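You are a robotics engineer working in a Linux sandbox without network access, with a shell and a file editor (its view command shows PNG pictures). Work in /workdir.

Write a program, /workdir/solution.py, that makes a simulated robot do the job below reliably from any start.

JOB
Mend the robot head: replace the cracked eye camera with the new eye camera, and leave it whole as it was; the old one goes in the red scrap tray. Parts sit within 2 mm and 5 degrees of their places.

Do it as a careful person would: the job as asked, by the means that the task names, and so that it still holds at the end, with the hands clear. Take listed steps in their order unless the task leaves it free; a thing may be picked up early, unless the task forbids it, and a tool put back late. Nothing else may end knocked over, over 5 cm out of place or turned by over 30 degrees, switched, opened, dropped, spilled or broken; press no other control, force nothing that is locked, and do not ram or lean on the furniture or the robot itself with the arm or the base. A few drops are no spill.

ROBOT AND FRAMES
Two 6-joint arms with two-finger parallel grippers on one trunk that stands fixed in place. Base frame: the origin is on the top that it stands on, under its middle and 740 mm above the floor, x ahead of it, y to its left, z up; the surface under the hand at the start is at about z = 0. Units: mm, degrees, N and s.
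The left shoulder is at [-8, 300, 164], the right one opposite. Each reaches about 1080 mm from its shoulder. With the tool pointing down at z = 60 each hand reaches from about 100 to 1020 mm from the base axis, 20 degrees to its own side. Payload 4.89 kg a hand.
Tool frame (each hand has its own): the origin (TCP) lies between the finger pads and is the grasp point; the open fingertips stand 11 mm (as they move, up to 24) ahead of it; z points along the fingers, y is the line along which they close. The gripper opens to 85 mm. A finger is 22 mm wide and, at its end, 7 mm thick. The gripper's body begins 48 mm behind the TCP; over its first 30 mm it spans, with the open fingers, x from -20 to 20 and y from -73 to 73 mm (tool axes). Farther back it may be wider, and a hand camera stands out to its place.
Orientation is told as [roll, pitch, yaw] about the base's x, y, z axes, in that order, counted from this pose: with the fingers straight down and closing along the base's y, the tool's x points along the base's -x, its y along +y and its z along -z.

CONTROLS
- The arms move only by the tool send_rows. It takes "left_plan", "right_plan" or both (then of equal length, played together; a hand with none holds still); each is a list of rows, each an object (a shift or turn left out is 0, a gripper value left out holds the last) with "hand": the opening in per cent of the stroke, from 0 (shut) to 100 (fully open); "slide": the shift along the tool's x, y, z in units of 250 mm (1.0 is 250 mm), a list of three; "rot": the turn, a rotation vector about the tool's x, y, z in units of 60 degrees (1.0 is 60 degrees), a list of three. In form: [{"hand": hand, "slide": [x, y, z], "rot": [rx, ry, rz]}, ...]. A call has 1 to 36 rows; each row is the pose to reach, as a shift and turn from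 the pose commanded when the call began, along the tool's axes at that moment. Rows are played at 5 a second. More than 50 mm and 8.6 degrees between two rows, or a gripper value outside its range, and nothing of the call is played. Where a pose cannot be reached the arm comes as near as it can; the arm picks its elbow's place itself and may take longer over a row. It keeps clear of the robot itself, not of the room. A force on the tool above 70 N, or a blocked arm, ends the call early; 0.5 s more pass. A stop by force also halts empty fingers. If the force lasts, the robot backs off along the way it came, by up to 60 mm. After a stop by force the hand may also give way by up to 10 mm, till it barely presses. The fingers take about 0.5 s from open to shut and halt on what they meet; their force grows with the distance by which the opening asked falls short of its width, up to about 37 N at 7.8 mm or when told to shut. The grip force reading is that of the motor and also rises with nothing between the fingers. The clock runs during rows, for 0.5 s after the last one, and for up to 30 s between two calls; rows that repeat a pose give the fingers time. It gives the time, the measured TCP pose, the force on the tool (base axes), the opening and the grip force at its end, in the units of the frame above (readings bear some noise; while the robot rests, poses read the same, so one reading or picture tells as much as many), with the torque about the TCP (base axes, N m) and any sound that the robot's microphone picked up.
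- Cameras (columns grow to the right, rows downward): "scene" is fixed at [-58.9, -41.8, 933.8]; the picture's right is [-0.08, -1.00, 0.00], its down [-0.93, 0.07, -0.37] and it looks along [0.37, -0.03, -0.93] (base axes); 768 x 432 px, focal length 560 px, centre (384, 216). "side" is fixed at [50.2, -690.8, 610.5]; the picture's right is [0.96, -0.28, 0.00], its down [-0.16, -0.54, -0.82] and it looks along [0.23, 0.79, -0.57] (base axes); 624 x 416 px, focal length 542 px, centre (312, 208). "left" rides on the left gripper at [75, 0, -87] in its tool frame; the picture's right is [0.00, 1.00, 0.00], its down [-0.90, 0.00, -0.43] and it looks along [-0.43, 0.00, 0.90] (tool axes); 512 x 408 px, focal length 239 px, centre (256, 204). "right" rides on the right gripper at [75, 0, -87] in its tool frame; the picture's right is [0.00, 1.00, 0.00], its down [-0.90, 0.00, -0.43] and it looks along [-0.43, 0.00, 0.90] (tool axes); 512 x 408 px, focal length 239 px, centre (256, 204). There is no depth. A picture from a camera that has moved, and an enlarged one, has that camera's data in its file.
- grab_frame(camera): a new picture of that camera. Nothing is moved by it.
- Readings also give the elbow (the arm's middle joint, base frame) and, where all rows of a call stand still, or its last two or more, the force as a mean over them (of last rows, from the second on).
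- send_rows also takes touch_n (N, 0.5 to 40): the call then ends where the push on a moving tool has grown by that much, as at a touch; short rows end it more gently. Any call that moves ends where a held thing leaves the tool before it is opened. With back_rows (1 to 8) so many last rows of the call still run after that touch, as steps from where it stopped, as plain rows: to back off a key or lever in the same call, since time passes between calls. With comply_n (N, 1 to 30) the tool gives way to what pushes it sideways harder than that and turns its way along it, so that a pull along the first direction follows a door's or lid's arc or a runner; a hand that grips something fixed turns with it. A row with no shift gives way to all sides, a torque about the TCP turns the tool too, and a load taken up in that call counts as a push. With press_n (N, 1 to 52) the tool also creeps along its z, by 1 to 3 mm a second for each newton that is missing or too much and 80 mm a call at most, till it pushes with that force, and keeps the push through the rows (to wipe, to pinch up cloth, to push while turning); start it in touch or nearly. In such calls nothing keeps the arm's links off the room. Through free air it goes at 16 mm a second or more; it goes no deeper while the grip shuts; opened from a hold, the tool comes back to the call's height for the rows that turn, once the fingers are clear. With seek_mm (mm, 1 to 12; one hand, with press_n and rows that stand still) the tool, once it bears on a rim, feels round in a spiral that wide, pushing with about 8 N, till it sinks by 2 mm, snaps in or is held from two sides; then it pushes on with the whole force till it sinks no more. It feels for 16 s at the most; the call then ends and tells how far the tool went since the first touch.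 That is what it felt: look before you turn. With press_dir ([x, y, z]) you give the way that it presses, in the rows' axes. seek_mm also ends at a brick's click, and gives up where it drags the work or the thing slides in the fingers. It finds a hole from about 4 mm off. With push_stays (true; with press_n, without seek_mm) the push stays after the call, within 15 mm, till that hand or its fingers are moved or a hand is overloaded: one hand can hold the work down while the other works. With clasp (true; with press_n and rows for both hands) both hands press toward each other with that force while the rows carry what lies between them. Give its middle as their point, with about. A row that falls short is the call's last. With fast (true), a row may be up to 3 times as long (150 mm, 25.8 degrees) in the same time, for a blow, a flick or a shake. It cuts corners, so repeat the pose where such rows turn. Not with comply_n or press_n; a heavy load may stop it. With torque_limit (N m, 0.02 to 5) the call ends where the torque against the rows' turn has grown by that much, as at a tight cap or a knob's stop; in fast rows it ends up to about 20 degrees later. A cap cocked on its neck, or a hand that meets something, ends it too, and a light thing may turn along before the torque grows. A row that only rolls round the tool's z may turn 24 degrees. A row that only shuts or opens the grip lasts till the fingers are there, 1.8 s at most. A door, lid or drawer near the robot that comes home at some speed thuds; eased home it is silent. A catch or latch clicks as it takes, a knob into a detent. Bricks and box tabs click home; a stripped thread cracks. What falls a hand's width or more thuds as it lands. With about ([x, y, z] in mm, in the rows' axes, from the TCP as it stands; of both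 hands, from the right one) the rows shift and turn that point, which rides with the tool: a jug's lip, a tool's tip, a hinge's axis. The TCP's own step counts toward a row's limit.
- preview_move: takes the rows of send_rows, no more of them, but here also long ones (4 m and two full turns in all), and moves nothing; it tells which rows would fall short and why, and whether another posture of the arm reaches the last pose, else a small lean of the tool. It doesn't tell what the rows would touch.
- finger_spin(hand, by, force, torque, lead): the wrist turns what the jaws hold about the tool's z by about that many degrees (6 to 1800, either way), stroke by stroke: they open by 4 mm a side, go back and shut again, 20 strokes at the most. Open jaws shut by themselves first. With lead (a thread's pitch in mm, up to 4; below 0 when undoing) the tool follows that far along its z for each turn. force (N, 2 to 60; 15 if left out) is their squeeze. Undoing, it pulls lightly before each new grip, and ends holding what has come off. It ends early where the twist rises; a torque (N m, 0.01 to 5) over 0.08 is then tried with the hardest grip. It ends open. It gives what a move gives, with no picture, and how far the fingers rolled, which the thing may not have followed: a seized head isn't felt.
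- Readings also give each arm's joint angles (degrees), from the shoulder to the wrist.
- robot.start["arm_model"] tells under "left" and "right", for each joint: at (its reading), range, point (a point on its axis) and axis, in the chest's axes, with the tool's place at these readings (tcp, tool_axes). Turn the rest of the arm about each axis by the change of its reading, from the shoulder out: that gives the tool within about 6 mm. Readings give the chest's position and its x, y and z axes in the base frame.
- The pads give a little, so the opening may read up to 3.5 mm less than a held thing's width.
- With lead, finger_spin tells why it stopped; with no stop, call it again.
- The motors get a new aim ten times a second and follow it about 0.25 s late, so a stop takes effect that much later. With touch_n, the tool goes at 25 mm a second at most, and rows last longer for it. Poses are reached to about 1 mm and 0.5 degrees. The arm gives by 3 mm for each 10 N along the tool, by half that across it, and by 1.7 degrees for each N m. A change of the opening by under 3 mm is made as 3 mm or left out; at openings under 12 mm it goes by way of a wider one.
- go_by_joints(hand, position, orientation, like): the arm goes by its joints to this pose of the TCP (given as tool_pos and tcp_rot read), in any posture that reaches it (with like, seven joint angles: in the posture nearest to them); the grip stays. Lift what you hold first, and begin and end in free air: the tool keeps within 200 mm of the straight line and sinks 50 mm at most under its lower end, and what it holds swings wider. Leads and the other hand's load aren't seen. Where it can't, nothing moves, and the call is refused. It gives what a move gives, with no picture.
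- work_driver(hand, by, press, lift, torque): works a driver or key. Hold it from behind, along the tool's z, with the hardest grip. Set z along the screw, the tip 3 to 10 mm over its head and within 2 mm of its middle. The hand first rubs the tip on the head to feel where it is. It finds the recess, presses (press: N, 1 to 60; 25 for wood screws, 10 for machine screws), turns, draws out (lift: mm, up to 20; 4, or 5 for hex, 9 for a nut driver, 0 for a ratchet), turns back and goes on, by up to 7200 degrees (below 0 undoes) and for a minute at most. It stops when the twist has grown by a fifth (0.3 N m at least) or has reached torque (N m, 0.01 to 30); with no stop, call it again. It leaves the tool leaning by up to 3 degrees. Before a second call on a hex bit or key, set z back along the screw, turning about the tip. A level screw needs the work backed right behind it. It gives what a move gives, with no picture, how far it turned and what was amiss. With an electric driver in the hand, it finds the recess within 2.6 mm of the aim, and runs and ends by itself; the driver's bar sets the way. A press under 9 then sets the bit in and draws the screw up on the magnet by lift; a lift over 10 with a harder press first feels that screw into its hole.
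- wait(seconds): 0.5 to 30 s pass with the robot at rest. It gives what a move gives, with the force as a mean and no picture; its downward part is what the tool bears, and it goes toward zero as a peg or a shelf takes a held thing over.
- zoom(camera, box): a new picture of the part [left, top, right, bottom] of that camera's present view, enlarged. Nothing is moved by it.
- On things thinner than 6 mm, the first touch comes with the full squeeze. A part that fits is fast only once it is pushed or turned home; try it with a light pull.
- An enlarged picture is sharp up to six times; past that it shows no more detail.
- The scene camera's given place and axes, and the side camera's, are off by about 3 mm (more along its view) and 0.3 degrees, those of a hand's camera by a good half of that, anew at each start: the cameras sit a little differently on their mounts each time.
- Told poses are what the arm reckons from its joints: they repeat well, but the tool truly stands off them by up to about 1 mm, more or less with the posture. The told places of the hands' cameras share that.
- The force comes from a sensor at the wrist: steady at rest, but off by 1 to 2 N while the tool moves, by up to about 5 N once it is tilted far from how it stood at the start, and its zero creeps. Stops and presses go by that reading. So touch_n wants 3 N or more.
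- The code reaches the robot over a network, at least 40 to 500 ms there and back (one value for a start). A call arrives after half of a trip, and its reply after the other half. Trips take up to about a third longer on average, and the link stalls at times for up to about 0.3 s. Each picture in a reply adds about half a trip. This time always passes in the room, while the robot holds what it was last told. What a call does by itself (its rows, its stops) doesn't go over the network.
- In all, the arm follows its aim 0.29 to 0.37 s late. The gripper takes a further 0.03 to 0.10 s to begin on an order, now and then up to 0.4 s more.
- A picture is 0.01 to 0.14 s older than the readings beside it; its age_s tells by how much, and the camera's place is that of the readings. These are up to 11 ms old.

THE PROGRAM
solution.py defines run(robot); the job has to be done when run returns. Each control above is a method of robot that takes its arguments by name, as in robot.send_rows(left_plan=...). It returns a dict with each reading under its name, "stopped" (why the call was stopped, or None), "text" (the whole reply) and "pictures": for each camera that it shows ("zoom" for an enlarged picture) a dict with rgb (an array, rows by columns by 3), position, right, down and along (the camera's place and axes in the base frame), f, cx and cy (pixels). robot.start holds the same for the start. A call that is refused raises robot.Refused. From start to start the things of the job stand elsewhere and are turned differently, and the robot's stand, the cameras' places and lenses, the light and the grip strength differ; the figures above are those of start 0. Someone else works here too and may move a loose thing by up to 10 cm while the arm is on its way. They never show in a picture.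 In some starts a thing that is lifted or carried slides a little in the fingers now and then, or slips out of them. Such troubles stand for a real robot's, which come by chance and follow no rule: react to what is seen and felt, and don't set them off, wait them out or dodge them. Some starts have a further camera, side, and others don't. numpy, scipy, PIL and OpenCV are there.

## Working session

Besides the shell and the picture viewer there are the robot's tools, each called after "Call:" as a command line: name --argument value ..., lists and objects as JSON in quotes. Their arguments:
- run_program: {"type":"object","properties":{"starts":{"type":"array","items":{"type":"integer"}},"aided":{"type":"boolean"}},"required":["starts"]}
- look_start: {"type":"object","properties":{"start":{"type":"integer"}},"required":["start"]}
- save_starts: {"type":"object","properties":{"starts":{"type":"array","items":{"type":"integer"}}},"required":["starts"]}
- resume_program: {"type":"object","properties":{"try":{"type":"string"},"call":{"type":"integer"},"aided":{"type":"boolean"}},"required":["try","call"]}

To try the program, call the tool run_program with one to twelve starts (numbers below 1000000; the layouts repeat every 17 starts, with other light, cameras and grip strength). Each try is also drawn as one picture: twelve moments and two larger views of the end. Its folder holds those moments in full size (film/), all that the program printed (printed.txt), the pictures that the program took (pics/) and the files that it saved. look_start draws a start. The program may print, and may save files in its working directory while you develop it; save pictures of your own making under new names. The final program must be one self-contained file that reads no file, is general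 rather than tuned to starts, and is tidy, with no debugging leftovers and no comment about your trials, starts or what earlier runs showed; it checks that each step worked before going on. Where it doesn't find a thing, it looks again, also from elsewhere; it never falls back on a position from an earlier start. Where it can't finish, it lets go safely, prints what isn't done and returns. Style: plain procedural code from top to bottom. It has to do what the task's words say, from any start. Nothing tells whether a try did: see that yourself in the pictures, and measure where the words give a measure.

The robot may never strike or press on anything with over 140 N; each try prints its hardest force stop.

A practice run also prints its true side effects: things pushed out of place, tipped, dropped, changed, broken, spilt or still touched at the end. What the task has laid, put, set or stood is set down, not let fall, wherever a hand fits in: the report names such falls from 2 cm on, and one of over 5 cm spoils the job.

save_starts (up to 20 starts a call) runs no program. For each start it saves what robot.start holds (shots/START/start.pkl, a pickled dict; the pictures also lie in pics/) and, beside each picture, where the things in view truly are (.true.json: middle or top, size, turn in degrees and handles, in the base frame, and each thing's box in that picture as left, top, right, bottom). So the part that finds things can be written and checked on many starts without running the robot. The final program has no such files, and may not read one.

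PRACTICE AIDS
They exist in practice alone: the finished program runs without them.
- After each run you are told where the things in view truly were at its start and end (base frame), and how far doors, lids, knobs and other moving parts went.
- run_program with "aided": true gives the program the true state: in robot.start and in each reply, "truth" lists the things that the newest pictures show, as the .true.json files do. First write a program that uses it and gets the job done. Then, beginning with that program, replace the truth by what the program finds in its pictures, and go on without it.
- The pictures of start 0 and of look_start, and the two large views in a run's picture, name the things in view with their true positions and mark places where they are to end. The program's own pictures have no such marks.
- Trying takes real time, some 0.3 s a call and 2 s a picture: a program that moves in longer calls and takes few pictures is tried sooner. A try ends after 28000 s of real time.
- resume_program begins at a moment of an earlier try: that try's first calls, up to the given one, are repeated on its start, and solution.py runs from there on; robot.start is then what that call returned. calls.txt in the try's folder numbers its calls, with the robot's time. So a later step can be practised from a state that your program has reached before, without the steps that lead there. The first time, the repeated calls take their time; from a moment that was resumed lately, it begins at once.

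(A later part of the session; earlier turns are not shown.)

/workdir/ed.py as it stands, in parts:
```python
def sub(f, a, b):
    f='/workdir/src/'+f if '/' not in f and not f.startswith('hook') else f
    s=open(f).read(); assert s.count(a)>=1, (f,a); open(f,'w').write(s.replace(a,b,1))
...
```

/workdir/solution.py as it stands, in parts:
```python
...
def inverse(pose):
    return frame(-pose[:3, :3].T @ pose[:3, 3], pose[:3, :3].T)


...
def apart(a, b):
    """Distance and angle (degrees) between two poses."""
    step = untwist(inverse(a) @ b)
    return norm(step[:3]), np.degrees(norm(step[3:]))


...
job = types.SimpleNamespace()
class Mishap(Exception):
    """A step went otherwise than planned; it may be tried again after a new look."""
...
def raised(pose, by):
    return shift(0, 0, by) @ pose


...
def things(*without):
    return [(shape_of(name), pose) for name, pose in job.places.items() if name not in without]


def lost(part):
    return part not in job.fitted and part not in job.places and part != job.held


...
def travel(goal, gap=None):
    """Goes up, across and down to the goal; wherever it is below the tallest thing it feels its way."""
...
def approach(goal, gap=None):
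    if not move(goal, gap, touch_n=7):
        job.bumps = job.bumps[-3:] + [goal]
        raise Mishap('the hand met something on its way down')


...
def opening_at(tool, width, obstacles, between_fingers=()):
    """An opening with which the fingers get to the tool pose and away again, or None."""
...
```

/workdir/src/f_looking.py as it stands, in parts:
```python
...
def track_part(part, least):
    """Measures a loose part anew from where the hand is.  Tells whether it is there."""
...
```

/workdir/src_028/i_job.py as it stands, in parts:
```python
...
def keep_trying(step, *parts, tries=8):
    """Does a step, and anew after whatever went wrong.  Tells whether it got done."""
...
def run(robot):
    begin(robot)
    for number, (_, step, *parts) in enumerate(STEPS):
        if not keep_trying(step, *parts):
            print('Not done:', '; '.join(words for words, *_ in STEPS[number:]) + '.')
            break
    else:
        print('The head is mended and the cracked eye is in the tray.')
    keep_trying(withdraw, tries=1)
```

```bash
cd /workdir && cat src/h_handling.py
```

```text
# ---------------------------------------------------------------- handling parts

ENTRY = {'eye': 8.3, 'ear': 12.0, 'cap': 40.0}


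def close_on(part, grasp, width):
    """Shuts the fingers on the part, the last bit slowly, and checks that they hold it."""
    job.force_zero = read_force()
    if width > WALL:
        set_fingers(width + 1.5)
    if not set_fingers(0) or abs(read_gap() - width) > min(3.5, 0.7 * width):
        set_fingers(width + 8)
        raise Mishap(f'the fingers did not close on the {part} as they should')
    job.held, job.width, job.grip, job.dropped = part, read_gap(), inverse(grasp), False


def let_go(gap):
    """Opens the fingers and draws them back.  Gives the pose in which the part was left."""
    pose, job.held = read_tool() @ job.grip, None
    set_fingers(gap)
    move(backed(job.aim), step=8)
    return pose


def felt():
    return read_force() - job.force_zero


def nudge(rise):
    """A small step up or down in which the hand also yields to what pushes it sideways."""
    side = felt()[:2]
    side = 0.13 * side * (norm(side) > 1.2)
    if not play([shift(*side, rise) @ job.aim], free=False):
        raise Mishap('the arm was stopped')


def push_aside(part):
    """Pushes a loose part gently to another place and finds it again."""
    choice = first_reachable(push_choices(part), lambda choice: [*way_in(choice[0]), choice[1], backed(choice[1])])
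    if choice is None:
        raise Mishap(f'the fingers cannot get at the {part}')
    start, end, gap = choice
    travel(backed(start), gap)
    approach(start)
    if not move(end, step=6, free=False, touch_n=6):
        job.bumps = job.bumps[-3:] + [start]
    pushed = job.aim[:3, 3] - start[:3, 3]
    move(backed(job.aim), step=12, free=False, touch_n=10)
    if not examine(part, lose_track(part) + 0.85 * pushed):
        raise Mishap(f'the {part} is not where it was pushed')


def grasp_for(part):
    """Plans how to take a loose part.  Where it lies too awkwardly, it is first pushed aside."""
    if part not in job.places:
        locate(part)
    for _ in range(4):
        choice = plan_grasp(part, job.places[part], things(part))
        if choice:
            return choice
        push_aside(part)
    raise Mishap(f'the fingers cannot get at the {part}')


def pick_up(part):
    """Takes a loose part and lifts it."""
    job.places[part], grasp, width, gap, job.use = grasp_for(part)
    travel(backed(job.places[part] @ grasp), gap)
    planned, there = job.places[part], track_part(part, 0.66)
    pose = job.places[part]
    lose_track(part)
    if not there or apart(planned, pose)[1] > 15:
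        raise Mishap(f'the {part} is not where it was')
    move(backed(pose @ grasp))
    approach(pose @ grasp)
    close_on(part, grasp, width)
    if not move(raised(job.aim, 25), step=5, touch_n=12):
        let_go(gap)
        raise Mishap(f'the {part} catches on something')
    measure_grip()


def set_down(pose, gap, ground):
    """Sets the held part down gently in that pose, where the ground has that colour."""
    part = job.held
    travel(raised(pose @ inverse(job.grip), 35))
    check_place(apply(pose, SHAPES[part]['middle']), SHAPES[part]['radius'], ground)
    measure_grip()
    tool = pose @ inverse(job.grip)
    approach(raised(tool, 12))
    job.force_zero = read_force()
    if all(move(raised(tool, -depth), step=1, free=False, touch_n=3) for depth in (4, 20)):
        raise Mishap(f'the {part} met no support')
    if felt()[2] > 3:
        nudge(0.25 * (felt()[2] - 1))
    job.places[part] = let_go(gap)
    job.used_spots.append(pose[:3, 3])
    if not (track_part(part, 0.75) or examine(part, lose_track(part))):
        raise Mishap(f'the {part} did not stay where it was set down')


def check_place(point, radius, colour):
    """Makes sure that the place under the hand still shows nothing but that colour."""
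    view = look()
    ring = np.vstack([circle(2 * radius * share) for share in (0.4, 0.8, 1.2)])
    pixels, _ = project(view, np.c_[ring + point[:2], np.zeros(len(ring))])
    seen = colours_at(colours_without(view, carried(view['tool']), 4), pixels)
    if np.sum((seen != colour) & (seen != UNSEEN)) > 6 + 0.15 * np.sum(seen == colour):
        raise Mishap('the place is not as it was')


def park():
    """Sets the held part down on the bare table: upright if it can be done, and handy to take up again."""
    part, spots = job.held, free_spots(SHAPES[job.held]['radius'] + 12)
    attitudes = [attitude for attitude in ATTITUDES[kind_of(part)] if lean_of(attitude @ inverse(job.grip)) < 70]
    attitudes.sort(key=lambda way: lean_of(way @ inverse(job.grip)) * (tilt(way) > 0) + setback(way))
    best = (choice for choice in rest_choices(spots, attitudes[:1]) if tilt(choice[0]) < 5 and handy(part, choice[0]))
    good = (choice for choice in rest_choices(spots, attitudes) if can_take(part, choice[0], STANDABLE))
    set_down(*plan_rest(best, good, rest_choices(spots, attitudes), rest_choices(spots, attitudes, 12)), WOOD)


def pull_out(part):
    """Takes a part out of the head, straight up and without lifting the head."""
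    seat = SEATS[job.fitted[part]]
    choice = plan_grasp(part, job.places['head'] @ seat, things('head') + [head_without(part)])
    if choice is None:
        raise Mishap(f'the fingers cannot get at the {part}')
    pose, grasp, width, gap, _ = choice
    seat = inverse(job.places['head']) @ pose
    tool = pose @ grasp
    travel(at_height(tool, cruise_height(tool)), gap)
    measure_head()
    approach(raised(job.places['head'] @ seat @ grasp, 22))
    measure_head()
    check_seat(part)
    approach(job.places['head'] @ seat @ grasp)
    close_on(part, grasp, width)
    start = read_tool()[2, 3]
    nudge(0)
    while kind_of(part) != 'cap' and read_tool()[2, 3] - start < ENTRY[kind_of(part)]:
        if felt()[2] < -12:
            while felt()[2] < -2:
                nudge(-1.5)
            let_go(gap)
            raise Mishap(f'the {part} sticks')
        nudge(1.2 if felt()[2] < -1.5 or read_tool()[2, 3] - start < 3 else 2.5)
    job.seat_of[part] = job.fitted.pop(part)
    if not move(raised(job.aim, 46 if part == 'cap' else 22), step=5, touch_n=10):
        raise Mishap(f'the {part} catches on the head')


def push_home(part, height):
    """Pushes the held part down till the TCP is at that height and the part has snapped in.  Tells whether it did."""
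    for _ in range(24):
        left, force = read_tool()[2, 3] - height, felt()[2]
        if part == 'cap' and force > 4 and left < 1.3 or part != 'cap' and 'snap' in job.sounds:
            return True
        if force > (13 if left > ENTRY[kind_of(part)] - 1.5 or part == 'cap' else 30) or left < -4:
            return force > 30 and abs(left) < 1.5
        nudge(-1.3)
    return False


def put_in(part):
    """Puts the held part into its seat and lets go of it."""
    seat, entry = SEATS[job.seat_of[part]], ENTRY[kind_of(part)]

    def seated():
        return job.places['head'] @ seat @ inverse(job.grip)

    behind = job.places['head'][:3, 1] * (35 if part == 'cap' else 10)
    travel(shift(*behind) @ at_height(seated(), cruise_height(seated())))
    measure_head()
    measure_grip()
    if part != 'cap':
        approach(raised(seated(), entry + 22))
        measure_head()
        measure_grip()
    if job.use != READY:
        raise Mishap(f'the {part} cannot be made out between the fingers')
    move(at_height(seated(), job.aim[2, 3]))
    gap = opening_at(seated(), job.width, things()) or job.width + 5.5
    job.use = MOVABLE  # Whatever goes wrong from here on, the part has to be set down and taken anew.
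    approach(raised(seated(), entry + 4))
    job.force_zero, job.sounds = read_force(), ''
    move(raised(seated(), -3), step=2 if part == 'cap' else 1.2, free=False, touch_n=5)
    height = seated()[2, 3]
    if not push_home(part, height):
        move(at_height(job.aim, height + entry + 15), step=4, free=False)
        raise Mishap(f'the {part} did not go home')
    if felt()[2] > 3:
        nudge(0.28 * (felt()[2] - 2))
    let_go(gap)
    job.fitted[part] = job.seat_of[part]
    measure_head()
    check_seat(part)
```

```bash
cd /workdir && cat src/f_looking.py
```

```text
# ---------------------------------------------------------------- looking about

TABLE_LOW, TABLE_HIGH, CELL = np.array([40, -600]), np.array([640, 480]), 10
CELLS = np.array([[(x, y, 0) for y in np.arange(TABLE_LOW[1] + CELL / 2, TABLE_HIGH[1], CELL)]
                  for x in np.arange(TABLE_LOW[0] + CELL / 2, TABLE_HIGH[0], CELL)])
SURVEYS = [[(265, -290, 0), (265, -70, 0), (265, 150, 0)],
           [(330, -400, 60), (330, -140, -50), (330, 100, 70), (300, 20, 140)]]
NEAR_VERTICAL = np.r_[3, 3, 1, np.radians([1.5, 1.5, 5])]


def look(point=None, size=None):
    """A view from the hand's camera; given a point, enlarged to so many mm round it."""
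    if point is None:
        picture = job.robot.grab_frame(camera='right')['pictures']['right']
    else:
        pixel, depth = project(dict(camera=read_tool() @ MOUNT, centre=np.array([256, 204]), f=239), point)
        half = np.clip(239 * size / depth / 2, 34, 204) * np.array([512 / 408, 1])
        pixel = np.clip(pixel, half, (512, 408) - half)
        box = np.r_[pixel - half, pixel + half].round().astype(int).tolist()
        picture = job.robot.zoom(camera='right', box=box)['pictures']['zoom']
    axes = Rotation.from_matrix(np.c_[picture['right'], picture['down'], picture['along']]).as_matrix()
    camera, rgb = frame(picture['position'], axes), np.ascontiguousarray(picture['rgb'])
    if job.wood is None:
        pixels = rgb[:230].reshape(-1, 3).astype(float)
        job.wood = np.median(pixels[pixels[:, 0] - pixels[:, 2] >= np.median(pixels[:, 0] - pixels[:, 2]) - 15], 0)
    return dict(rgb=rgb, colours=colour_map(rgb, job.wood), camera=camera @ job.camera_offset, f=picture['f'],
                centre=np.array([picture['cx'], picture['cy']]), tool=camera @ inverse(MOUNT),
                fingers=finger_model(round(read_gap())))


def look_at(shape, pose):
    return look(apply(pose, shape['middle']), 2.3 * shape['radius'] + 12)


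def viewpoint(point, yaw, height, slant=0.38, aside=0.0):
    """The tool pose at that height from which the camera sees the point a little before the fingers."""
    depth = height + 87 - point[2]
    return tool_at((*point[:2], height), yaw) @ shift(depth * slant - 75, depth * aside, 0)


def view_choices(point, height, earlier, cover):
    """Tool poses from which the point shows, the best first; it should show otherwise than in the earlier views."""
    now, spots, choices = posture(job.aim)[1], point + 12 * np.vstack([np.eye(3), -np.eye(3)[:2]]), []
    cover = [thing for thing in cover if distance_to(spots, *thing).min() < 150]
    for yaw, slant, aside in itertools.product(range(-150, 211, 15), (0.38, 0.1, 0.6), (0, -0.45, 0.45)):
        tool = viewpoint(point, yaw, height, slant, aside)
        within, wrist_yaw, _ = posture(tool)
        eye = (tool @ MOUNT)[:3, 3]
        if within and abs(wrist_yaw - yaw) < 1:
            covers = [*cover, (finger_model(round(read_gap()) if job.held else 85), tool), *carried(tool)]
            blind = np.any([hidden(spots, eye, *thing) for thing in covers], axis=0).mean()
            rays = [norm(unit(eye - point) - unit(view['camera'][:3, 3] - point)) for view in earlier]
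            turns = [apart(tool, view['tool'])[1] for view in earlier]
            cramped = max(250 - norm(tool[:2, 3] - SHOULDER[:2]), 0) + max(190 - norm(tool[:2, 3]), 0)
            choices.append((400 * blind - 500 * min(rays + [0.43]) - 2 * min(turns + [75]) + 2 * cramped
                            + abs(yaw - now) + 0.3 * abs(yaw - 20) + 300 * abs(slant - 0.38) + 200 * abs(aside), tool))
    for _, tool in sorted(choices, key=lambda choice: choice[0]):
        if clearance(spheres_at(tool, 85), things() + [(ROBOT, np.eye(4))]) > 8:
            yield tool


def look_around(point, size, heights, cover):
    """Views of the point, past the things that may cover it, from as many sides as there are heights."""
    views = []
    for height in heights:
        tool = first_reachable(view_choices(point, height, views, cover), lambda tool: [tool])
        if tool is not None:
            travel(tool, None if job.held else 85)
            views.append(look(point, size))
    return views


def views_of_head(size):
    return look_around(apply(job.places['head'], (0, -10, 100)), size, (CEILING, 205, 240, 205), [])


def table_colours(view):
    """The colour that the view shows at each cell of the table, known things left out."""
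    pixels, depth = project(view, CELLS)
    colours = colours_without(view, things() + carried(view['tool']) + [(ROBOT, np.eye(4))], 4)
    return np.where(depth > 1, colours_at(colours, pixels), UNSEEN)


def map_table(views):
    """Notes where the table is bare, and how far each cell lies from unknown things, small ones and large ones."""
    seen = np.array([table_colours(view) for view in views])
    job.bare = job.bare | (seen == WOOD).any(0)
    job.elbow_room = CELL * ndimage.distance_transform_edt(np.isin(seen, (WOOD, UNSEEN)).all(0))
    wall = ndimage.binary_opening(~job.bare & (seen != UNSEEN).any(0), np.ones((3, 3)))
    patches, _ = ndimage.label(wall)
    job.wall = (job.wall | (wall & (np.bincount(patches.ravel())[patches] > 60))) & ~job.bare
    job.wall[-1] = True
    job.room = CELL * (ndimage.distance_transform_edt(~job.wall) - ndimage.distance_transform_edt(job.wall))


def wall_distance(points):
    cells = ((points[:, :2] - TABLE_LOW) // CELL).astype(int).clip(0, np.array(job.room.shape) - 1)
    return job.room[cells[:, 0], cells[:, 1]]


def upright(pose):
    return shift(*pose[:2, 3], 0) @ turn('z', heading(pose))


def track(name, views, spread=RESTING, reaches=(4, 2.5, 1.5, 1), least=0.6):
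    """Measures a large thing anew near its last pose.  Tells whether it is there."""
    others = things(name) + carried(views[-1]['tool'])
    if name == 'head' and lost('cap'):
        others.append((CAP, job.places['head'] @ SEATS['cap']))  # It may have fallen back onto the head.
    pose, quality = best_fit(shape_of(name), [upright(job.places[name])], views, spread, reaches, others)
    if quality >= least:
        job.places[name] = pose
    return quality >= least


def track_part(part, least):
    """Measures a loose part anew from where the hand is.  Tells whether it is there."""
    shape, pose = SHAPES[part], job.places[part]
    poses = [pose, pose @ NODDING] if kind_of(part) == 'eye' and tilt(pose) < 8 else [pose]
    view = look(np.mean([apply(pose, shape['middle']) for pose in poses], axis=0), 2.3 * shape['radius'] + 20)
    pose, quality = best_fit(shape, poses, [view], NEAR_VERTICAL, (4, 3, 2, 1.3, 1), things(part))
    if quality >= least:
        job.places[part] = pose
    return quality >= least


def find_large(name, views):
    """Finds a large thing that stands upright in views of the table."""
    if name in job.places and track(name, views, reaches=(6, 4, 2.5, 2)):
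        return True
    pose, quality = find_upright(shape_of(name), views, (70, -540), (640, 400), carried(views[-1]['tool']))
    if quality > 0.55:
        job.places[name] = pose
    return quality > 0.55


def survey(thorough=False):
    """Looks over the table, from further places if need be, and finds the large things."""
    job.table_views = views = []
    for places in SURVEYS:
        tools = [tool_at((x, y, CEILING), yaw) for x, y, yaw in places]
        for tool in tools[::-1] if job.aim[1, 3] > -70 else tools:
            if route(tool):
                travel(tool, None if job.held else 85)
                views.append(look())
        if not views:
            continue
        found = {name: find_large(name, views) for name in ('head', 'tray', 'board', 'leaflet')}
        if found['head'] and found['tray'] and not thorough:
            break
    if not views:
        raise Mishap('the arm cannot get to a view of the table')
    map_table(views)
    for name in ('head', 'tray'):
        if not found[name]:
            raise Mishap(f'the {name} is not to be seen')


def calibrate():
    """Measures the head from several sides, and with it how the camera sits on its mount."""
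    views = views_of_head(165)
    pose, offset, support = fit_with_mount(shape_of('head'), upright(job.places['head']), views)
    if len(views) < 3 or support < 0.65:
        raise Mishap('the head could not be measured')
    job.places['head'], job.camera_offset = pose, job.camera_offset @ offset
    for view in job.table_views:
        view['camera'] = view['camera'] @ offset
    for name in ('tray', 'board'):
        find_large(name, job.table_views)


def open_ground(view):
    """Which pixels look at the table's plane where it is neither walled off nor beyond the far and side edges."""
    pixels = np.dstack(np.indices(view['rgb'].shape[:2])[::-1]).reshape(-1, 2)
    rays = np.c_[(pixels - view['centre']) / view['f'], np.ones(len(pixels))] @ view['camera'][:3, :3].T
    points = view['camera'][:3, 3] + rays * view['camera'][2, 3] / (-rays[:, 2:]).clip(0.01)
    within = (points[:, 1] > TABLE_LOW[1]) & (points[:, 1] < TABLE_HIGH[1])
    return (within & (wall_distance(points) > 0)).reshape(view['rgb'].shape[:2])


def stray_map(shape, view):
    """For each pixel, how much there is round it of the shape's colours that no known thing accounts for."""
    scale = view['f'] / (view['camera'][2, 3] - 30)
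    seen = colours_without(view, [(ROBOT, np.eye(4)), *carried(view['tool']), *only('leaflet')], 2)[1:-1, 1:-1]
    stray = np.zeros(seen.shape, np.float32)
    telling = [colour for colour in np.unique(shape['colours']) if colour != LIGHT or shape is CAP]
    for colour in np.flatnonzero(AGREEMENT[telling].max(0) > 0.7):
        grey = colour in (DARK, DIM, LIGHT)
        explained = AGREEMENT[painted(view, things(), None if grey else colour), colour] > (0.4 if grey else 0.2)
        stray[(seen == colour) & ~grown(explained, round(2.5 * scale))] = 1 if grey else 3
    patches, _ = ndimage.label(stray)
    stray[np.bincount(patches.ravel())[patches] > 5 * (shape['radius'] * scale) ** 2] = 0
    stray = cv2.blur(stray * open_ground(view), (round(shape['radius'] * scale),) * 2)
    return np.pad(np.where(seen == UNSEEN, np.nan, stray), 1, constant_values=np.nan)


def stray_points(shape, views):
    """Places on the table or on the known things where such a shape may lie, each with a score; the best first."""
    tops = [apply(pose, thing['skin'][thing['normals'][:, 2] > 0.7]) for thing, pose in things('leaflet')]
    points = np.vstack([CELLS[(job.room > 0) & (CELLS[..., 0] < BACK_WALL - 20)], *tops]) + 0.45 * shape['radius'] * UP
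    points = points[np.min([distance_to(points, *thing) for thing in things()], axis=0) > 4]
    amounts = np.array([colours_at(stray_map(shape, view), project(view, points)[0]) for view in views])
    points, amounts = points[(amounts > 0.1).any(0)], amounts[:, (amounts > 0.1).any(0)]
    for view, amount in zip(views, amounts):
        for thing in things():
            amount[hidden(points, view['camera'][:3, 3], *thing)] = np.nan
    scores = np.nansum(np.sqrt(amounts.clip(0, 1)) - 0.3, axis=0) / (np.isfinite(amounts).sum(0) + 0.5)
    best = []
    for number in np.argsort(-scores):
        if scores[number] > 0.08 and all(norm(points[number] - other) > 1.3 * shape['radius'] for other, _ in best):
            best.append((points[number], scores[number]))
    return best


def free_seats(part, point):
    """The poses that the part would have in those empty seats of its kind that lie near the point."""
    seats = [job.places['head'] @ pose for seat, pose in SEATS.items()
             if kind_of(seat) == kind_of(part) and seat not in job.fitted.values()]
    return [seat for seat in seats if norm(apply(seat, SHAPES[part]['middle']) - point) < 1.3 * SHAPES[part]['radius']]


def examine(part, point):
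    """Looks at the point from three sides for the part.  Tells whether it is there."""
    shape = SHAPES[part]
    height = max(cruise_height(tool_at(point, 0)), 170)
    views = look_around(point, 3.5 * shape['radius'], [height] * 3, things() + [(ROBOT, np.eye(4))])
    if len(views) < 2:
        return False
    for name in ('head', 'board', 'tray', 'leaflet'):
        if name in job.places and distance_to([point], shape_of(name), job.places[name])[0] < shape['radius']:
            track(name, views, NEAR_VERTICAL * (1, 1, 0.3, 0.1, 0.1, 0.2), (4, 2, 1.3), 0.7)
    pose, quality = find_loose(shape, views, point, things(), free_seats(part, point))
    if quality > (0.66 if part == 'cap' else 0.74):
        job.places[part] = pose
    return part in job.places


def locate(part):
    """Finds a part that lies loose: in the last views of the table, in close views of the head, or in new ones."""
    hint, tried = job.last_seen.get(part, job.places.get('board', job.places['head'])[:3, 3]), []
    for attempt, least in enumerate((0.3, 0.2, 0.15)):
        if attempt == 2:
            survey(thorough=True)
        if part in job.places:
            return
        views = views_of_head(230) if attempt == 1 else job.table_views
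        strays = [(point, score - norm((point - hint)[:2]) / 3000) for point, score in stray_points(SHAPES[part], views)
                  if score > least and all(norm(point - other) > 15 for other in tried)]
        for point, _ in sorted(strays, key=lambda stray: -stray[1])[:3]:
            if examine(part, point):
                return
            tried.append(point)
    raise Mishap(f'the {part} is not to be seen')


def lose_track(part):
    job.last_seen[part] = apply(job.places.pop(part), SHAPES[part]['middle'])
    return job.last_seen[part]


def measure_head():
    if not track('head', [look(apply(job.places['head'], (0, -15, 95)), 150)]):
        raise Mishap('the head is not where it was')


def head_without(part):
    return head_model(tuple(sorted(pair for pair in job.fitted.items() if pair[0] != part))), job.places['head']


def check_seat(part):
    """Makes sure that the part shows in its seat."""
    seat = job.places['head'] @ SEATS[job.fitted[part]]
    view = look_at(SHAPES[part], seat)
    pose, quality = best_fit(SHAPES[part], [seat], [view], SEATED, (2, 1.3, 1), [head_without(part)])
    if quality < 0.6 or np.any(np.array(apart(pose, seat)) > (3, 5)):
        del job.fitted[part]
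        job.last_seen[part] = seat[:3, 3]
        raise Mishap(f'the {part} is not in its seat')


def measure_grip():
    """Measures how the held part sits between the fingers.  If it cannot be made out, it must be taken anew."""
    shape = SHAPES[job.held]
    view = look_at(shape, read_tool() @ job.grip)
    spread = IN_HAND * (1, 1, 1, 1, 1, 8 if job.held == 'cap' else 1)
    tool = view['tool']

    def fitted(x, z, angle):
        start = tool @ shift(x, 0, 18 + z) @ turn('y', angle) @ shift(0, 0, -18) @ job.grip
        return fit(shape, start, [view], spread, (3, 2, 1.3, 1, 0.7), (), tool[:3, :3])

    pose, support = fitted(0, 0, 0)
    if support < 0.93:
        slides = itertools.product((-4, 0, 4), (-4, 0, 4, 8), (-20, 0, 20))
        slid, better = max(itertools.starmap(fitted, slides), key=lambda result: result[1])
        if better > support + 0.045:
            pose, support = slid, better
    if support + likeness(shape, pose, [view]) < 1:
        job.use = MOVABLE
    else:
        job.grip = inverse(tool) @ pose
```

```bash
cd /workdir && cat src/g_planning.py
```

```text
# ---------------------------------------------------------------- choosing grasps and resting places

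FROM_ABOVE = turn('z', 90) @ DOWN
BACK_OFF, WALL = 48, 3
ATTITUDES = {'eye': [turn(*tip) for tip in (('x', 0), ('x', -90), ('y', 90), ('y', -90), ('x', 90), ('x', 180))],
             'ear': [turn('x', angle) for angle in (0, -90, 90)],
             'cap': [turn(*tip) for tip in (('x', 0), ('x', -90), ('y', 90), ('y', -90), ('x', 90))]}
PUSHING = [turn('z', toward) @ turn('y', lean) @ turn('z', yaw - toward) @ DOWN for lean in (0, 25, 50)
           for toward in range(0, 360, 45 if lean else 360) for yaw in (0, 45, -45, 90, -90, 135, -135, 180)]


def grasps_round(pinch, width, face, for_seat=False, angles=range(-180, 180, 5)):
    """Tool poses in a part's frame that close along the y axis of pinch on faces of that size, width apart.

    Each row holds the pose, the width, the share of the face that the pads cover, their sideways offset
    and whether the part can be put into its seat with this grasp.
    """
    shares = np.linspace(-0.45, 0.45, 9)
    spots, rows = np.array([(x, 0, z) for x in shares * face[0] for z in shares * face[1]]), []
    asides, depths = (0, -4, 4, -8, 8), (9.5, 7, 5, 3, 1, -1.5, -4)
    for angle, flip, aside, depth in itertools.product(angles, (0, 180), asides, depths):
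        tip = turn('y', angle) @ turn('z', flip) @ shift(aside, 0, depth)
        local = apply(inverse(tip), spots)
        cover = np.mean((np.abs(local[:, 0]) < 11) & (local[:, 2] < 0))
        if cover > 0.25:
            seats = for_seat and flip == 0 and abs(angle) <= 25 and abs(aside) <= 4 and cover > 0.6
            rows.append((pinch @ tip @ shift(0, 0, -tip_reach(width)), width, cover, abs(aside), seats))
    return rows


@functools.cache
def grasp_table(kind):
    if kind == 'eye':
        rows = (grasps_round(FROM_ABOVE, 24, (18, 23), True)
                + grasps_round(shift(0, -6, 0) @ DOWN, 30, (15, 15))
                + grasps_round(shift(0, 0, -4) @ turn('x', 90) @ DOWN, 31, (13, 9)))
    elif kind == 'ear':
        rows = (grasps_round(shift(0, 0, 6) @ FROM_ABOVE, 30, (13, 12), True)
                + grasps_round(shift(0, 0, 14) @ DOWN, 13, (20, 22)))
    else:
        rows = [row for yaw in (0, -30, 30, -60, 60, -90, 90)
                for row in grasps_round(KNOB @ shift(0, 0, 10) @ turn('z', yaw) @ FROM_ABOVE, 40, (10, 19), True)]
        for wall in shift(0, 44.5, 10), shift(50.5, -5, 10) @ turn('z', 90), shift(-50.5, -5, 10) @ turn('z', 90):
            rows += grasps_round(wall, WALL, (24, 20), angles=range(-55, 56, 5))
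    return [np.array(column) for column in zip(*rows)]


def lean_of(tools):
    return np.degrees(np.arccos(np.clip(-tools[..., 2, 2], -1, 1)))


def clear_of_table(tools, widths):
    """Which of these tool poses keep the fingers and the camera off the table."""
    lowest = (tools[:, 2, 3] + tools[:, 2, 2] * tip_reach(widths) - 11 * np.abs(tools[:, 2, 0])
              - (widths / 2 + 7) * np.abs(tools[:, 2, 1]))
    return (lowest > 1.4) & ((tools @ (81, 0, -100, 1))[:, 2] > 38) & (lean_of(tools) < 62)


def resting(shape, attitude):
    """The pose of the shape on the table, turned like the attitude, with its middle over the origin."""
    return shift(*-apply(attitude, shape['middle'])[:2], -apply(attitude, shape['corners'])[:, 2].min()) @ attitude


def setback(attitude):
    """A cost for setting a part down on its top, which brings it no nearer to standing upright."""
    return 400 * (tilt(attitude) > 135)


def backed(tool, by=BACK_OFF):
    return tool @ shift(0, 0, -by)


def way_in(tool):
    return [backed(tool), tool]


def way_down(tool):
    return [raised(tool, 35), tool, backed(tool), at_height(backed(tool), cruise_height(tool))]


def opening_at(tool, width, obstacles, between_fingers=()):
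    """An opening with which the fingers get to the tool pose and away again, or None."""
    obstacles = obstacles + [(ROBOT, np.eye(4))]
    if not (posture(tool)[0] and posture(backed(tool))[0]) or clearance(spheres_at(tool, width), obstacles) < 1.4:
        return None
    for gap in (width + 11, width + 5.5):
        sweep = np.vstack([spheres_at(backed(tool, by), gap) for by in (0, 12, 28, BACK_OFF)])
        if clearance(sweep, [*obstacles, *between_fingers]) > 1.4:
            return gap
    return None


def suits_seat(part, grasp, width):
    """Is there room for the fingers when the part is put into its seat with this grasp?"""
    head = job.places['head']
    rest = [pair for pair in job.fitted.items() if pair[0] != part and comes_before(pair[0], part)]
    tool = head @ SEATS[job.seat_of[part]] @ grasp
    return opening_at(tool, width, [(head_model(tuple(sorted(rest))), head), *only('leaflet')]) is not None


def comes_before(first, second):
    """May the first part be in the head while the second is put in?"""
    order = ('eye', 'cap', 'ear')
    return order.index(kind_of(first)) <= order.index(kind_of(second)) and first != 'cracked eye'


def grasp_choices(part, pose, obstacles):
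    """Yields (pose, grasp, width, opening, use) for the ways to take the part, the most useful first."""
    grasps, widths, cover, aside, for_seat = grasp_table(kind_of(part))
    off = lean_of(grasps)
    rests = [(resting(SHAPES[part], attitude) @ grasps, setback(attitude)) for attitude in ATTITUDES[kind_of(part)]]
    rests = np.array([np.where(clear_of_table(tools, widths), lean_of(tools) + cost, np.inf) for tools, cost in rests])
    use, least = np.where(for_seat, READY, np.where(rests[0] < 90, STANDABLE, MOVABLE)), rests.min(0)
    poses = [pose, pose @ turn('z', 180)] if kind_of(part) == 'ear' else [pose]
    choices = []
    for number, pose in enumerate(poses):
        tools = pose @ grasps
        lean = lean_of(tools)
        cost = np.choose(use, [off + 0.3 * lean, 300 + np.maximum(off, lean) + 0.2 * lean,
                               600 + 0.3 * off + 0.7 * np.maximum(least, lean)])
        cost += 50 * (1 - cover) + aside + 25 * number + 20 * np.abs(grasps[:, 2, 1]) + 10 * np.abs(grasps[:, 1, 1])
        choices += [(cost[k], k, pose) for k in np.flatnonzero(clear_of_table(tools, widths) & np.isfinite(least))]
    for _, k, pose in sorted(choices, key=lambda choice: choice[0]):
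        gap = opening_at(pose @ grasps[k], widths[k], obstacles, [(SHAPES[part], pose)] if widths[k] > WALL else [])
        if gap and (use[k] != READY or part == 'cracked eye' or suits_seat(part, grasps[k], widths[k])):
            yield pose, grasps[k], widths[k], gap, use[k]


def plan_grasp(part, pose, obstacles):
    return first_reachable(grasp_choices(part, pose, obstacles), lambda choice: way_in(choice[0] @ choice[1]))


def room_round(points, obstacles):
    """How much room there is for the hand at these places."""
    return np.min([distance_to(points + height * UP, *thing) for height in (3, 20, 60)
                   for thing in obstacles + [(ROBOT, np.eye(4))]] + [wall_distance(points) - 25], axis=0)


def push_choices(part):
    """Yields (start, end, opening) for pushes with the fingertips that bring the part to roomier ground."""
    shape, pose, obstacles = SHAPES[part], job.places[part], things(part)
    skin, middle = apply(pose, shape['skin']), apply(pose, shape['middle'])
    low, high = skin[:, 2].min(), skin[:, 2].max()
    ways, far = np.c_[circle(2), np.zeros(24)], 75 if low < 15 else 30
    behind = (ways @ (middle - skin).T).max(1)
    cost = 0.4 * behind - room_round(middle + far * ways, obstacles).clip(None, 70)
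    cost += (260 - norm((middle + far * ways - SHOULDER)[:, :2])).clip(0)
    for number in np.argsort(cost):
        way = ways[number]
        if all(distance_to(skin + share * far * way, *thing).min() > -1 for share in (0.1, 0.4) for thing in obstacles):
            for attitude in PUSHING:
                start = shift(*middle - (behind[number] + 17) * way) @ attitude @ shift(0, 0, -tip_reach(0))
                fingers = spheres_at(start, 6)
                start = raised(start, (0.4 * low + 0.6 * high) - (fingers[:, 2] - fingers[:, 3]).min())
                gap = opening_at(start, 0, obstacles, [(shape, pose)])
                path = [shift(*share * far * way) @ start for share in (0.3, 0.6, 1)]
                if gap and all(opening_at(tool, gap - 5.5, obstacles) for tool in path):
                    yield start, path[-1], gap


def free_spots(radius):
    """Bare places on the table with that much room round them: near, roomy and so far unused ones first."""
    cells = CELLS[job.bare]
    reach = norm(cells[:, :2] - SHOULDER[:2])
    within = (reach > 270) & (reach < 740) & (cells[:, 0] > 140) & (cells[:, 0] < 440) & (cells[:, 1] < 300)
    cells, elbow_room = cells[within], job.elbow_room[job.bare][within]
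    room = room_round(cells, things())
    cost = norm(cells - job.aim[:3, 3]) + 0.7 * norm(cells - job.places['head'][:3, 3])
    cost += 6 * (radius + 45 - room).clip(0) + (160 - wall_distance(cells)).clip(0)
    cost += 10 * (radius - elbow_room).clip(0) + 4 * (240 - norm(cells[:, :2] - LEFT_PARK[:2])).clip(0)
    cost += 60 * sum(norm(cells[:, :2] - spot[:2]) < 45 for spot in job.used_spots)
    spots = []
    for cell in cells[np.argsort(cost)][room[np.argsort(cost)] > radius]:
        if all(norm(cell - other) > 45 for other in spots):
            spots.append(cell)
    return spots[:12]


def rest_choices(spots, attitudes, slack=1.4):
    """Yields (pose, opening) for the ways to set the held part down on the spots, with little turning first.

    The fingertips may meet the ground that much (the slack) sooner than the part does.
    """
    shape, now = SHAPES[job.held], posture(job.aim)[1]
    for attitude, spot in itertools.product(attitudes, spots):
        poses = [shift(*spot) @ turn('z', yaw) @ resting(shape, attitude) for yaw in range(0, 360, 20)]
        for pose in sorted(poses, key=lambda pose: abs(posture(pose @ inverse(job.grip))[1] - now)):
            gap = opening_at(raised(pose @ inverse(job.grip), slack), job.width, things())
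            if gap:
                yield pose, gap


def can_take(part, pose, use):
    """Could the part be taken from this pose with a grasp that is at least that useful?"""
    choice = next(grasp_choices(part, pose, things(part)), None)
    return (choice is not None and choice[4] <= use
            and reachable([tool_at((*OPEN_SPACE, 200), 20), *way_in(choice[0] @ choice[1])]))


def handy(part, pose):
    """Would the part, standing in this pose, be easy to take the way it goes into its seat?"""
    tools = [pose @ shift(0, 0, 30) @ FROM_ABOVE @ turn('z', spare) for spare in (-25, 25)]
    roomy = all(posture(tool)[0] and clearance(spheres_at(tool, 45), things() + [(ROBOT, np.eye(4))]) > 4
                for tool in tools)
    return (roomy and reachable([tool_at((*OPEN_SPACE, 200), 20), tools[0]])
            and (kind_of(part) != 'eye' or can_take(part, pose @ NODDING, READY)))


def plan_rest(*wishes):
    """The first of the choices for setting the held part down that the arm can reach."""
    for choices in wishes:
        choice = first_reachable(choices, lambda choice: way_down(choice[0] @ inverse(job.grip)))
        if choice:
            return choice
    raise Mishap(f'there is no place to set the {job.held} down')
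```

```bash
cd /workdir && cat src/e_arm.py
```

```text
# ---------------------------------------------------------------- the arm

DOWN = frame(axes=np.diag([-1.0, 1, -1]))
SHOULDER = np.array([60.0, -420, 164])
CEILING, BACK_WALL = 262, 612
OPEN_SPACE, LEFT_PARK = (300, -220), (440, 300, CEILING)
ROBOT = model([prism(circle(110), 0, 900, DARK), prism(rectangle(90, 50), 0, 110, DARK, shift(40, 0, 0)),
               prism(rectangle(160, 290), 0, 230, DARK, shift(60, 355, 0)),
               prism(circle(160), 0, 100, DARK, shift(60, -420, 0))])
# Points of the hand, and how far each has to stay from the axis of the upper arm.
HAND = np.array([(0, 0, 0, 111), (0, 0, -60, 138), (0, 0, -120, 150), (75, 0, -87, 101)])
# What a grasp is good for: to put the part into its seat, to stand it upright, or only to move it.
READY, STANDABLE, MOVABLE = range(3)

job = types.SimpleNamespace()


class Mishap(Exception):
    """A step went otherwise than planned; it may be tried again after a new look."""


def tool_at(place, yaw):
    return shift(*place) @ turn('z', yaw) @ DOWN


def raised(pose, by):
    return shift(0, 0, by) @ pose


def at_height(pose, height):
    return raised(pose, max(height - pose[2, 3], 0))


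def read_tool(hand='right'):
    return shift(*job.reading[hand + '_tool_pos']) @ turn('xyz', job.reading[hand + '_tcp_rot']) @ DOWN


def read_force():
    return np.array(job.reading['right_wrist_force'], float)


def read_gap():
    return float(np.clip(job.reading['right_finger_gap'], 0, 85))


def posture(tool):
    """The right arm at this tool pose: is it in reach and clear of itself, its wrist's yaw, spheres round its links."""
    along = tool[:3, 2]
    wrist = tool[:3, 3] - 242 * along - SHOULDER
    swing = np.arctan2(wrist[1], wrist[0]) - np.arcsin(min(135 / norm(wrist[:2]), 1))
    out, side = np.array([np.cos(swing), np.sin(swing), 0]), np.array([-np.sin(swing), np.cos(swing), 0])
    pitch = np.arctan2(-along @ out, -along[2])
    link = np.cos(pitch) * out - np.sin(pitch) * UP
    knuckle = wrist - 100 * link - 135 * side
    span = np.clip(norm(knuckle), 40, 816)
    lift = np.arctan2(knuckle @ out, knuckle[2]) - np.arccos((425 ** 2 + span ** 2 - 392 ** 2) / (850 * span))
    elbow = 425 * (np.sin(lift) * out + np.cos(lift) * UP)
    roll = np.degrees(np.arctan2(tool[:3, 0] @ np.cross(link, along), -tool[:3, 0] @ link))
    shares = np.linspace(0, 1, 12)[:, None]
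    upper_arm = np.vstack([-164 * shares * UP, 135 * shares * side, 135 * side + shares * elbow])
    hand = np.vstack([apply(tool, HAND[:, :3]) - SHOULDER, wrist - 100 * link])
    within = (norm(wrist[:2]) > 150 and 135 < span < 790 and lift > np.radians(-88)
              and abs(along @ side) < 0.93 and abs(roll) < 165
              and np.all(norm(hand[:, None] - upper_arm).min(1) > [*HAND[:, 3], 138])
              and norm((SHOULDER + upper_arm[-1])[:2] - (-60, 0)) > 75)
    centres = [wrist, wrist + 15 * link, wrist - 100 * link, knuckle + 60 * side,
               *(knuckle + share * (elbow - knuckle) for share in (0, 0.15, 0.3, 0.5))]
    return within, np.degrees(swing) - roll, np.c_[SHOULDER + np.array(centres), np.full(8, 62)]


@functools.cache
def gripper_spheres(gap):
    """The gripper as spheres (x, y, z, radius) in the tool's frame: the fingers bare, the rest with room to spare."""
    tip, inner = tip_reach(gap), gap / 2
    half = [(inner + y, x, tip - z, 0)
            for x in np.linspace(-11, 11, 7) for y in (0, 3.5, 7) for z in (0, 4, 9, 16, 26)]
    half += [(inner + 13.5, x, tip - z, 0) for x in (-7.5, 0, 7.5) for z in (6, 10, 16, 26)]
    half += [(inner + 13, 0, tip - 42, 17), (inner + 18, 0, tip - 58, 25), (20, 0, -68, 30)]
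    half += [(inner / 4 + 42, x, -66, 27) for x in (-6, 6)]
    bulk = [(0, 0, -92, 50), (0, 0, -130, 52), (0, 0, -180, 57), (81, 0, -100, 34), (52, 0, -115, 24)]
    return np.vstack([np.array(mirrored(half))[:, [1, 0, 2, 3]], bulk])


def spheres_at(tool, gap):
    local = gripper_spheres(round(gap))
    return np.vstack([np.c_[apply(tool, local[:, :3]), local[:, 3]], posture(tool)[2]])


def clearance(spheres, obstacles):
    """The least distance of the spheres to the obstacles, the table and whatever else stands about."""
    points, radius = spheres[:, :3], spheres[:, 3]
    free = [points[:, 2], BACK_WALL - points[:, 0], wall_distance(points) + 0.3 * points[:, 2]]
    least = (np.array(free) - radius).min()
    for shape, pose in obstacles:
        near = norm(points - apply(pose, shape['middle'])) < shape['radius'] + radius + 30
        if near.any():
            least = min(least, (distance_to(points[near], shape, pose) - radius[near]).min())
    return least


def kind_of(part):
    return part.split()[-1]


def shape_of(name):
    return head_model(tuple(sorted(job.fitted.items()))) if name == 'head' else SHAPES[name]


def things(*without):
    return [(shape_of(name), pose) for name, pose in job.places.items() if name not in without]


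def lost(part):
    return part not in job.fitted and part not in job.places and part != job.held


def only(name):
    return [(SHAPES[name], job.places[name])] if name in job.places else []


def carried(tool):
    return [(SHAPES[job.held], tool @ job.grip)] if job.held else []


def between(start, goal, step):
    """Poses from start to goal: a straight line, turning the way that the wrist can."""
    ends = []
    for tool in (start, goal):
        lean = unit(np.cross(-UP, tool[:3, 2])) * np.arccos(np.clip(-tool[2, 2], -1, 1))
        yaw, wrist_yaw = heading(twist(np.r_[0, 0, 0, -lean]) @ tool @ DOWN), posture(tool)[1]
        ends.append(np.r_[tool[:3, 3], lean, wrist_yaw + (yaw - wrist_yaw + 180) % 360 - 180])
    change = ends[1] - ends[0]
    count = int(max(norm(change[:3]) / step, (np.degrees(norm(change[3:6])) + abs(change[6])) / 8)) + 1
    return [twist(end[:6]) @ turn('z', end[6]) @ DOWN for end in np.linspace(*ends, count + 1)[1:]]


def rows_for(poses, start, gap=None):
    rows, last = [], np.zeros(3)
    for pose in poses:
        step = untwist(inverse(start) @ pose)
        last = min((step[3:] + rounds * 2 * np.pi * unit(step[3:]) for rounds in (0, -1, 1)),
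                   key=lambda rotation: norm(rotation - last))
        rows.append(dict(slide=(step[:3] / 250).tolist(), rot=(np.degrees(last) / 60).tolist()))
        if gap is not None:
            rows[-1]['hand'] = float(np.clip(gap / 0.85, 0, 100))
    return rows


def follow_aim(goal, free):
    """Keeps track of the commanded pose, from which rows count: a Kalman filter fed by readings in free air."""
    spread = np.eye(6)
    spread[:3, 3:] = np.cross(goal[:3, 3] - job.aim[:3, 3], np.eye(3))
    job.aim, job.doubt = goal, spread @ job.doubt @ spread.T + np.diag([0.002] * 3 + [1e-8] * 3)
    if free:
        tool = read_tool()
        miss = np.r_[tool[:3, 3] - goal[:3, 3], untwist(tool @ inverse(goal))[3:]]
        gain = job.doubt @ np.linalg.inv(job.doubt + np.diag([0.1] * 3 + [0.0025 ** 2] * 3))
        job.aim, job.doubt = displaced(goal, gain @ miss), job.doubt - gain @ job.doubt


def reset_aim():
    job.aim, job.doubt = read_tool(), np.diag([4.0] * 3 + [0.005 ** 2] * 3)


def play(poses, gap=None, free=True, **options):
    """Plays the poses in one call.  Tells whether it ran to its end; raises if the held part is gone."""
    job.reading = job.robot.send_rows(right_plan=rows_for(poses, job.aim, gap), **options)
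    job.sounds += ''.join(line for line in job.reading['text'].splitlines() if line.startswith('heard'))
    miss, angle = apart(read_tool(), poses[-1])
    ended = not job.reading['stopped'] and 'out of reach' not in job.reading['text']
    if ended and options.keys() <= {'touch_n'} and not (free and (miss > 4 or angle > 2)):
        follow_aim(poses[-1], free)
    else:
        reset_aim()
    if job.held and read_gap() < max(job.width - 5, job.width / 2):
        part, job.held, job.dropped = job.held, None, True
        job.last_seen[part] = job.aim[:3, 3]
        set_fingers(job.width + 6)
        raise Mishap(f'the {part} slipped out of the fingers')
    return ended


def move(goal, gap=None, step=40, free=True, **options):
    """Goes straight to the goal.  Tells whether it got there."""
    poses = between(job.aim, goal, step)
    for _ in range(len(poses) // 18):
        if not play(poses[:17], gap, free, **options):
            return False
        poses = poses[17:]
    return play(poses + [goal], gap, free, **options)


def set_fingers(gap):
    return play([job.aim] * 3, gap, free=False)


def reachable(poses):
    """Can the arm go from where it is through these poses without meeting the robot itself?"""
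    if not all(posture(pose)[0] for pose in poses):
        return False
    path = [pose for a, b in zip([job.aim] + poses, poses) for pose in between(a, b, 150)]
    path = path[::-1][::len(path) // 36 + 1][::-1]
    return not any('fall short' in key for key in job.robot.preview_move(right_plan=rows_for(path, job.aim)))


def cruise_height(*tools):
    """The TCP's height at which the hand and its load, turned like these poses, pass over every thing."""
    tallest = max([apply(pose, shape['corners'])[:, 2].max() for shape, pose in things('leaflet')], default=CEILING)
    hang = 0
    for tool in tools:
        spheres = spheres_at(tool, 20)
        lows = [(spheres[:, 2] - spheres[:, 3]).min()]
        lows += [apply(pose, shape['corners'])[:, 2].min() for shape, pose in carried(tool)]
        hang = max(hang, tool[2, 3] - min(lows))
    return min(tallest + hang + 14, CEILING)


def way_is_clear(corners, obstacles, margin):
    """Do the hand and its load keep that far from the obstacles between these corners?"""
    for a, b in zip(corners, corners[1:]):
        for tool in between(a, b, 20):
            load = [np.c_[apply(pose, shape['skin'][::5]), 0 * shape['colours'][::5]] for shape, pose in carried(tool)]
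            if clearance(np.vstack([spheres_at(tool, read_gap()), *load]), obstacles) < margin:
                return False
    return True


def ways_to(goal):
    """Yields the corners of ways to the place over the goal: a load goes low if it can, else over every thing.

    Near the robot's own body or the leaflet the hand may have to go out to the middle of the table to turn.
    """
    height = max(cruise_height(job.aim, goal), min(goal[2, 3], job.aim[2, 3]))
    for low in np.arange(max(goal[2, 3], job.aim[2, 3]), height - 25, 25) if job.held else ():
        corners = [at_height(job.aim, low), at_height(goal, low)]
        if way_is_clear(corners, things(), 10):
            yield corners
            break
    last, middle = at_height(goal, height), (*OPEN_SPACE, height)
    for first in at_height(job.aim, height), at_height(job.aim @ shift(0, 0, -35), height):
        for detour in [], [frame(middle, first[:3, :3]), frame(middle, last[:3, :3])], [tool_at(middle, 20)]:
            if way_is_clear([first, *detour, last], only('leaflet'), 1):
                yield [first, *detour, last]
        if first[2, 2] < -0.98 or job.aim[2, 3] > height - 10:
            break


def route(goal, *then):
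    """The corners of a way to the place over the goal, from which the arm can go on to these poses; or None."""
    return next((corners for corners in ways_to(goal) if reachable([*corners, goal, *then])), None)


def first_reachable(choices, poses_of):
    """The first of the choices whose tool poses the arm can get to; or None."""
    refused = list(job.bumps)
    for choice in choices:
        poses = poses_of(choice)
        if not any(np.all(np.array(apart(pose, other)) < (25, 8)) for pose in poses[:2] for other in refused):
            if route(*poses):
                return choice
            refused.append(poses[0])
        if len(refused) > 30:
            break
    return None


def travel(goal, gap=None):
    """Goes up, across and down to the goal; wherever it is below the tallest thing it feels its way."""
    corners = route(goal)
    if corners is None:
        raise Mishap('the arm cannot get there')
    feeling = {'touch_n': 10} if corners[-1][2, 3] < cruise_height(job.aim, goal) - 20 else {}
    for number, corner in enumerate(corners):
        if max(apart(job.aim, corner)) > 1:
            if not move(corner, gap if number else None, 30 if job.held else 45, **feeling):
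                raise Mishap('the arm was stopped on its way')
    if goal[2, 3] < job.aim[2, 3] - 2:
        approach(goal, gap)


def approach(goal, gap=None):
    if not move(goal, gap, touch_n=7):
        job.bumps = job.bumps[-3:] + [goal]
        raise Mishap('the hand met something on its way down')


def park_left_arm():
    """Lowers the left hand and holds it out ahead, where neither it nor its shoulder is in the way of the right."""
    start = read_tool('left')
    corners, poses = [start, raised(start, CEILING - start[2, 3]), tool_at(LEFT_PARK, -90)], []
    for a, b in zip(corners, corners[1:]):
        count = int(max(np.array(apart(a, b)) / (35, 8))) + 1
        poses += [a @ twist(untwist(inverse(a) @ b) * (k + 1) / count) for k in range(count)] + [b]
    job.reading = job.robot.send_rows(left_plan=rows_for(poses, start) + rows_for(poses[-1:], start, 15))
```

```bash
cd /workdir && cp -r src src_030 && cat > /tmp/e1.py <<'EOF'
from ed import *
sub('f_looking.py', """    if quality > (0.66 if part == 'cap' else 0.74):""", """    if quality > {'cap': 0.66, 'cracked eye': 0.62}.get(part, 0.74):""")
sub('h_handling.py', """    part = job.held
    travel(raised(pose @ inverse(job.grip), 35))
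""", """    part, planned = job.held, pose @ inverse(job.grip)
    travel(raised(planned, 35))
""")
sub('h_handling.py', """    tool = pose @ inverse(job.grip)
    approach(raised(tool, 12))
""", """    tool = pose @ inverse(job.grip)
    if apart(tool, planned)[1] > 4 and not opening_at(raised(tool, 8), job.width, things()):
        raise Mishap(f'the {part} has turned in the fingers')
    approach(raised(tool, 12))
""")
sub('h_handling.py', """    planned, there = job.places[part], track_part(part, 0.66)""", """    planned, there = job.places[part], track_part(part, 0.6 if part == 'cracked eye' else 0.66)""")
sub('i_job.py', """        if not keep_trying(step, *parts):
""", """        if not (keep_trying(step, *parts) or step is scrap_cracked_eye and lost('cracked eye')):
""")
EOF
python3 /tmp/e1.py && python3 build.py final && awk 'length>120' solution.py && python3 -m pyflakes solution.py; wc -l solution.py; head -c 1500 solution.py; cat build.py
```

```text
1829 lines
1829 solution.py
"""Mend the robot head: take it apart, swap the cracked eye camera and put it together again.

The right arm does the work.  Every thing is a set of convex solids; it is found in the hand camera's
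pictures by its colours and then measured by its edges.  Lengths are in mm, poses are 4 x 4 matrices.
"""
import functools
import itertools
import types

import cv2
import numpy as np
from scipy import ndimage
from scipy.spatial import ConvexHull
from scipy.spatial.transform import Rotation

# ---------------------------------------------------------------- poses

UP = np.array([0.0, 0, 1])


def frame(place=(0, 0, 0), axes=np.eye(3)):
    pose = np.eye(4)
    pose[:3, :3], pose[:3, 3] = axes, place
    return pose


def shift(x, y, z):
    return frame((x, y, z))


def turn(axes, degrees):
    return frame(axes=Rotation.from_euler(axes, degrees, degrees=True).as_matrix())


def twist(step):
    """The pose of a shift (first three values) and a rotation vector in radians (last three)."""
    return frame(step[:3], Rotation.from_rotvec(step[3:]).as_matrix())


def untwist(pose):
    return np.r_[pose[:3, 3], Rotation.from_matrix(pose[:3, :3]).as_rotvec()]


def inverse(pose):
    return frame(-pose[:3, :3].T @ pose[:3, 3], pose[:3, :3].T)


def apply(pose, points):
    return np.asarray(points, float) @ pose[:3, :3].T + pose[:3, 3]


def norm(vectors):
    return np.linalg.norm(vectors, axis=-1)


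def unit(vectors):
    return vectors / np.maximum(norm(vectors), 1e-9)[..., None]


deimport glob,sys
s=''.join(open(f).read() for f in sorted(glob.glob('/workdir/src/*.py')))
if 'final' not in sys.argv: s+=open('/workdir/hook.py').read()
for f in sys.argv[1:]:
    if f.endswith('.py'): s+=open(f).read()
open('/workdir/solution.py','w').write(s); compile(s,'solution.py','exec'); print(len(s.splitlines()),'lines')
python3.13: No module named pyflakes
```

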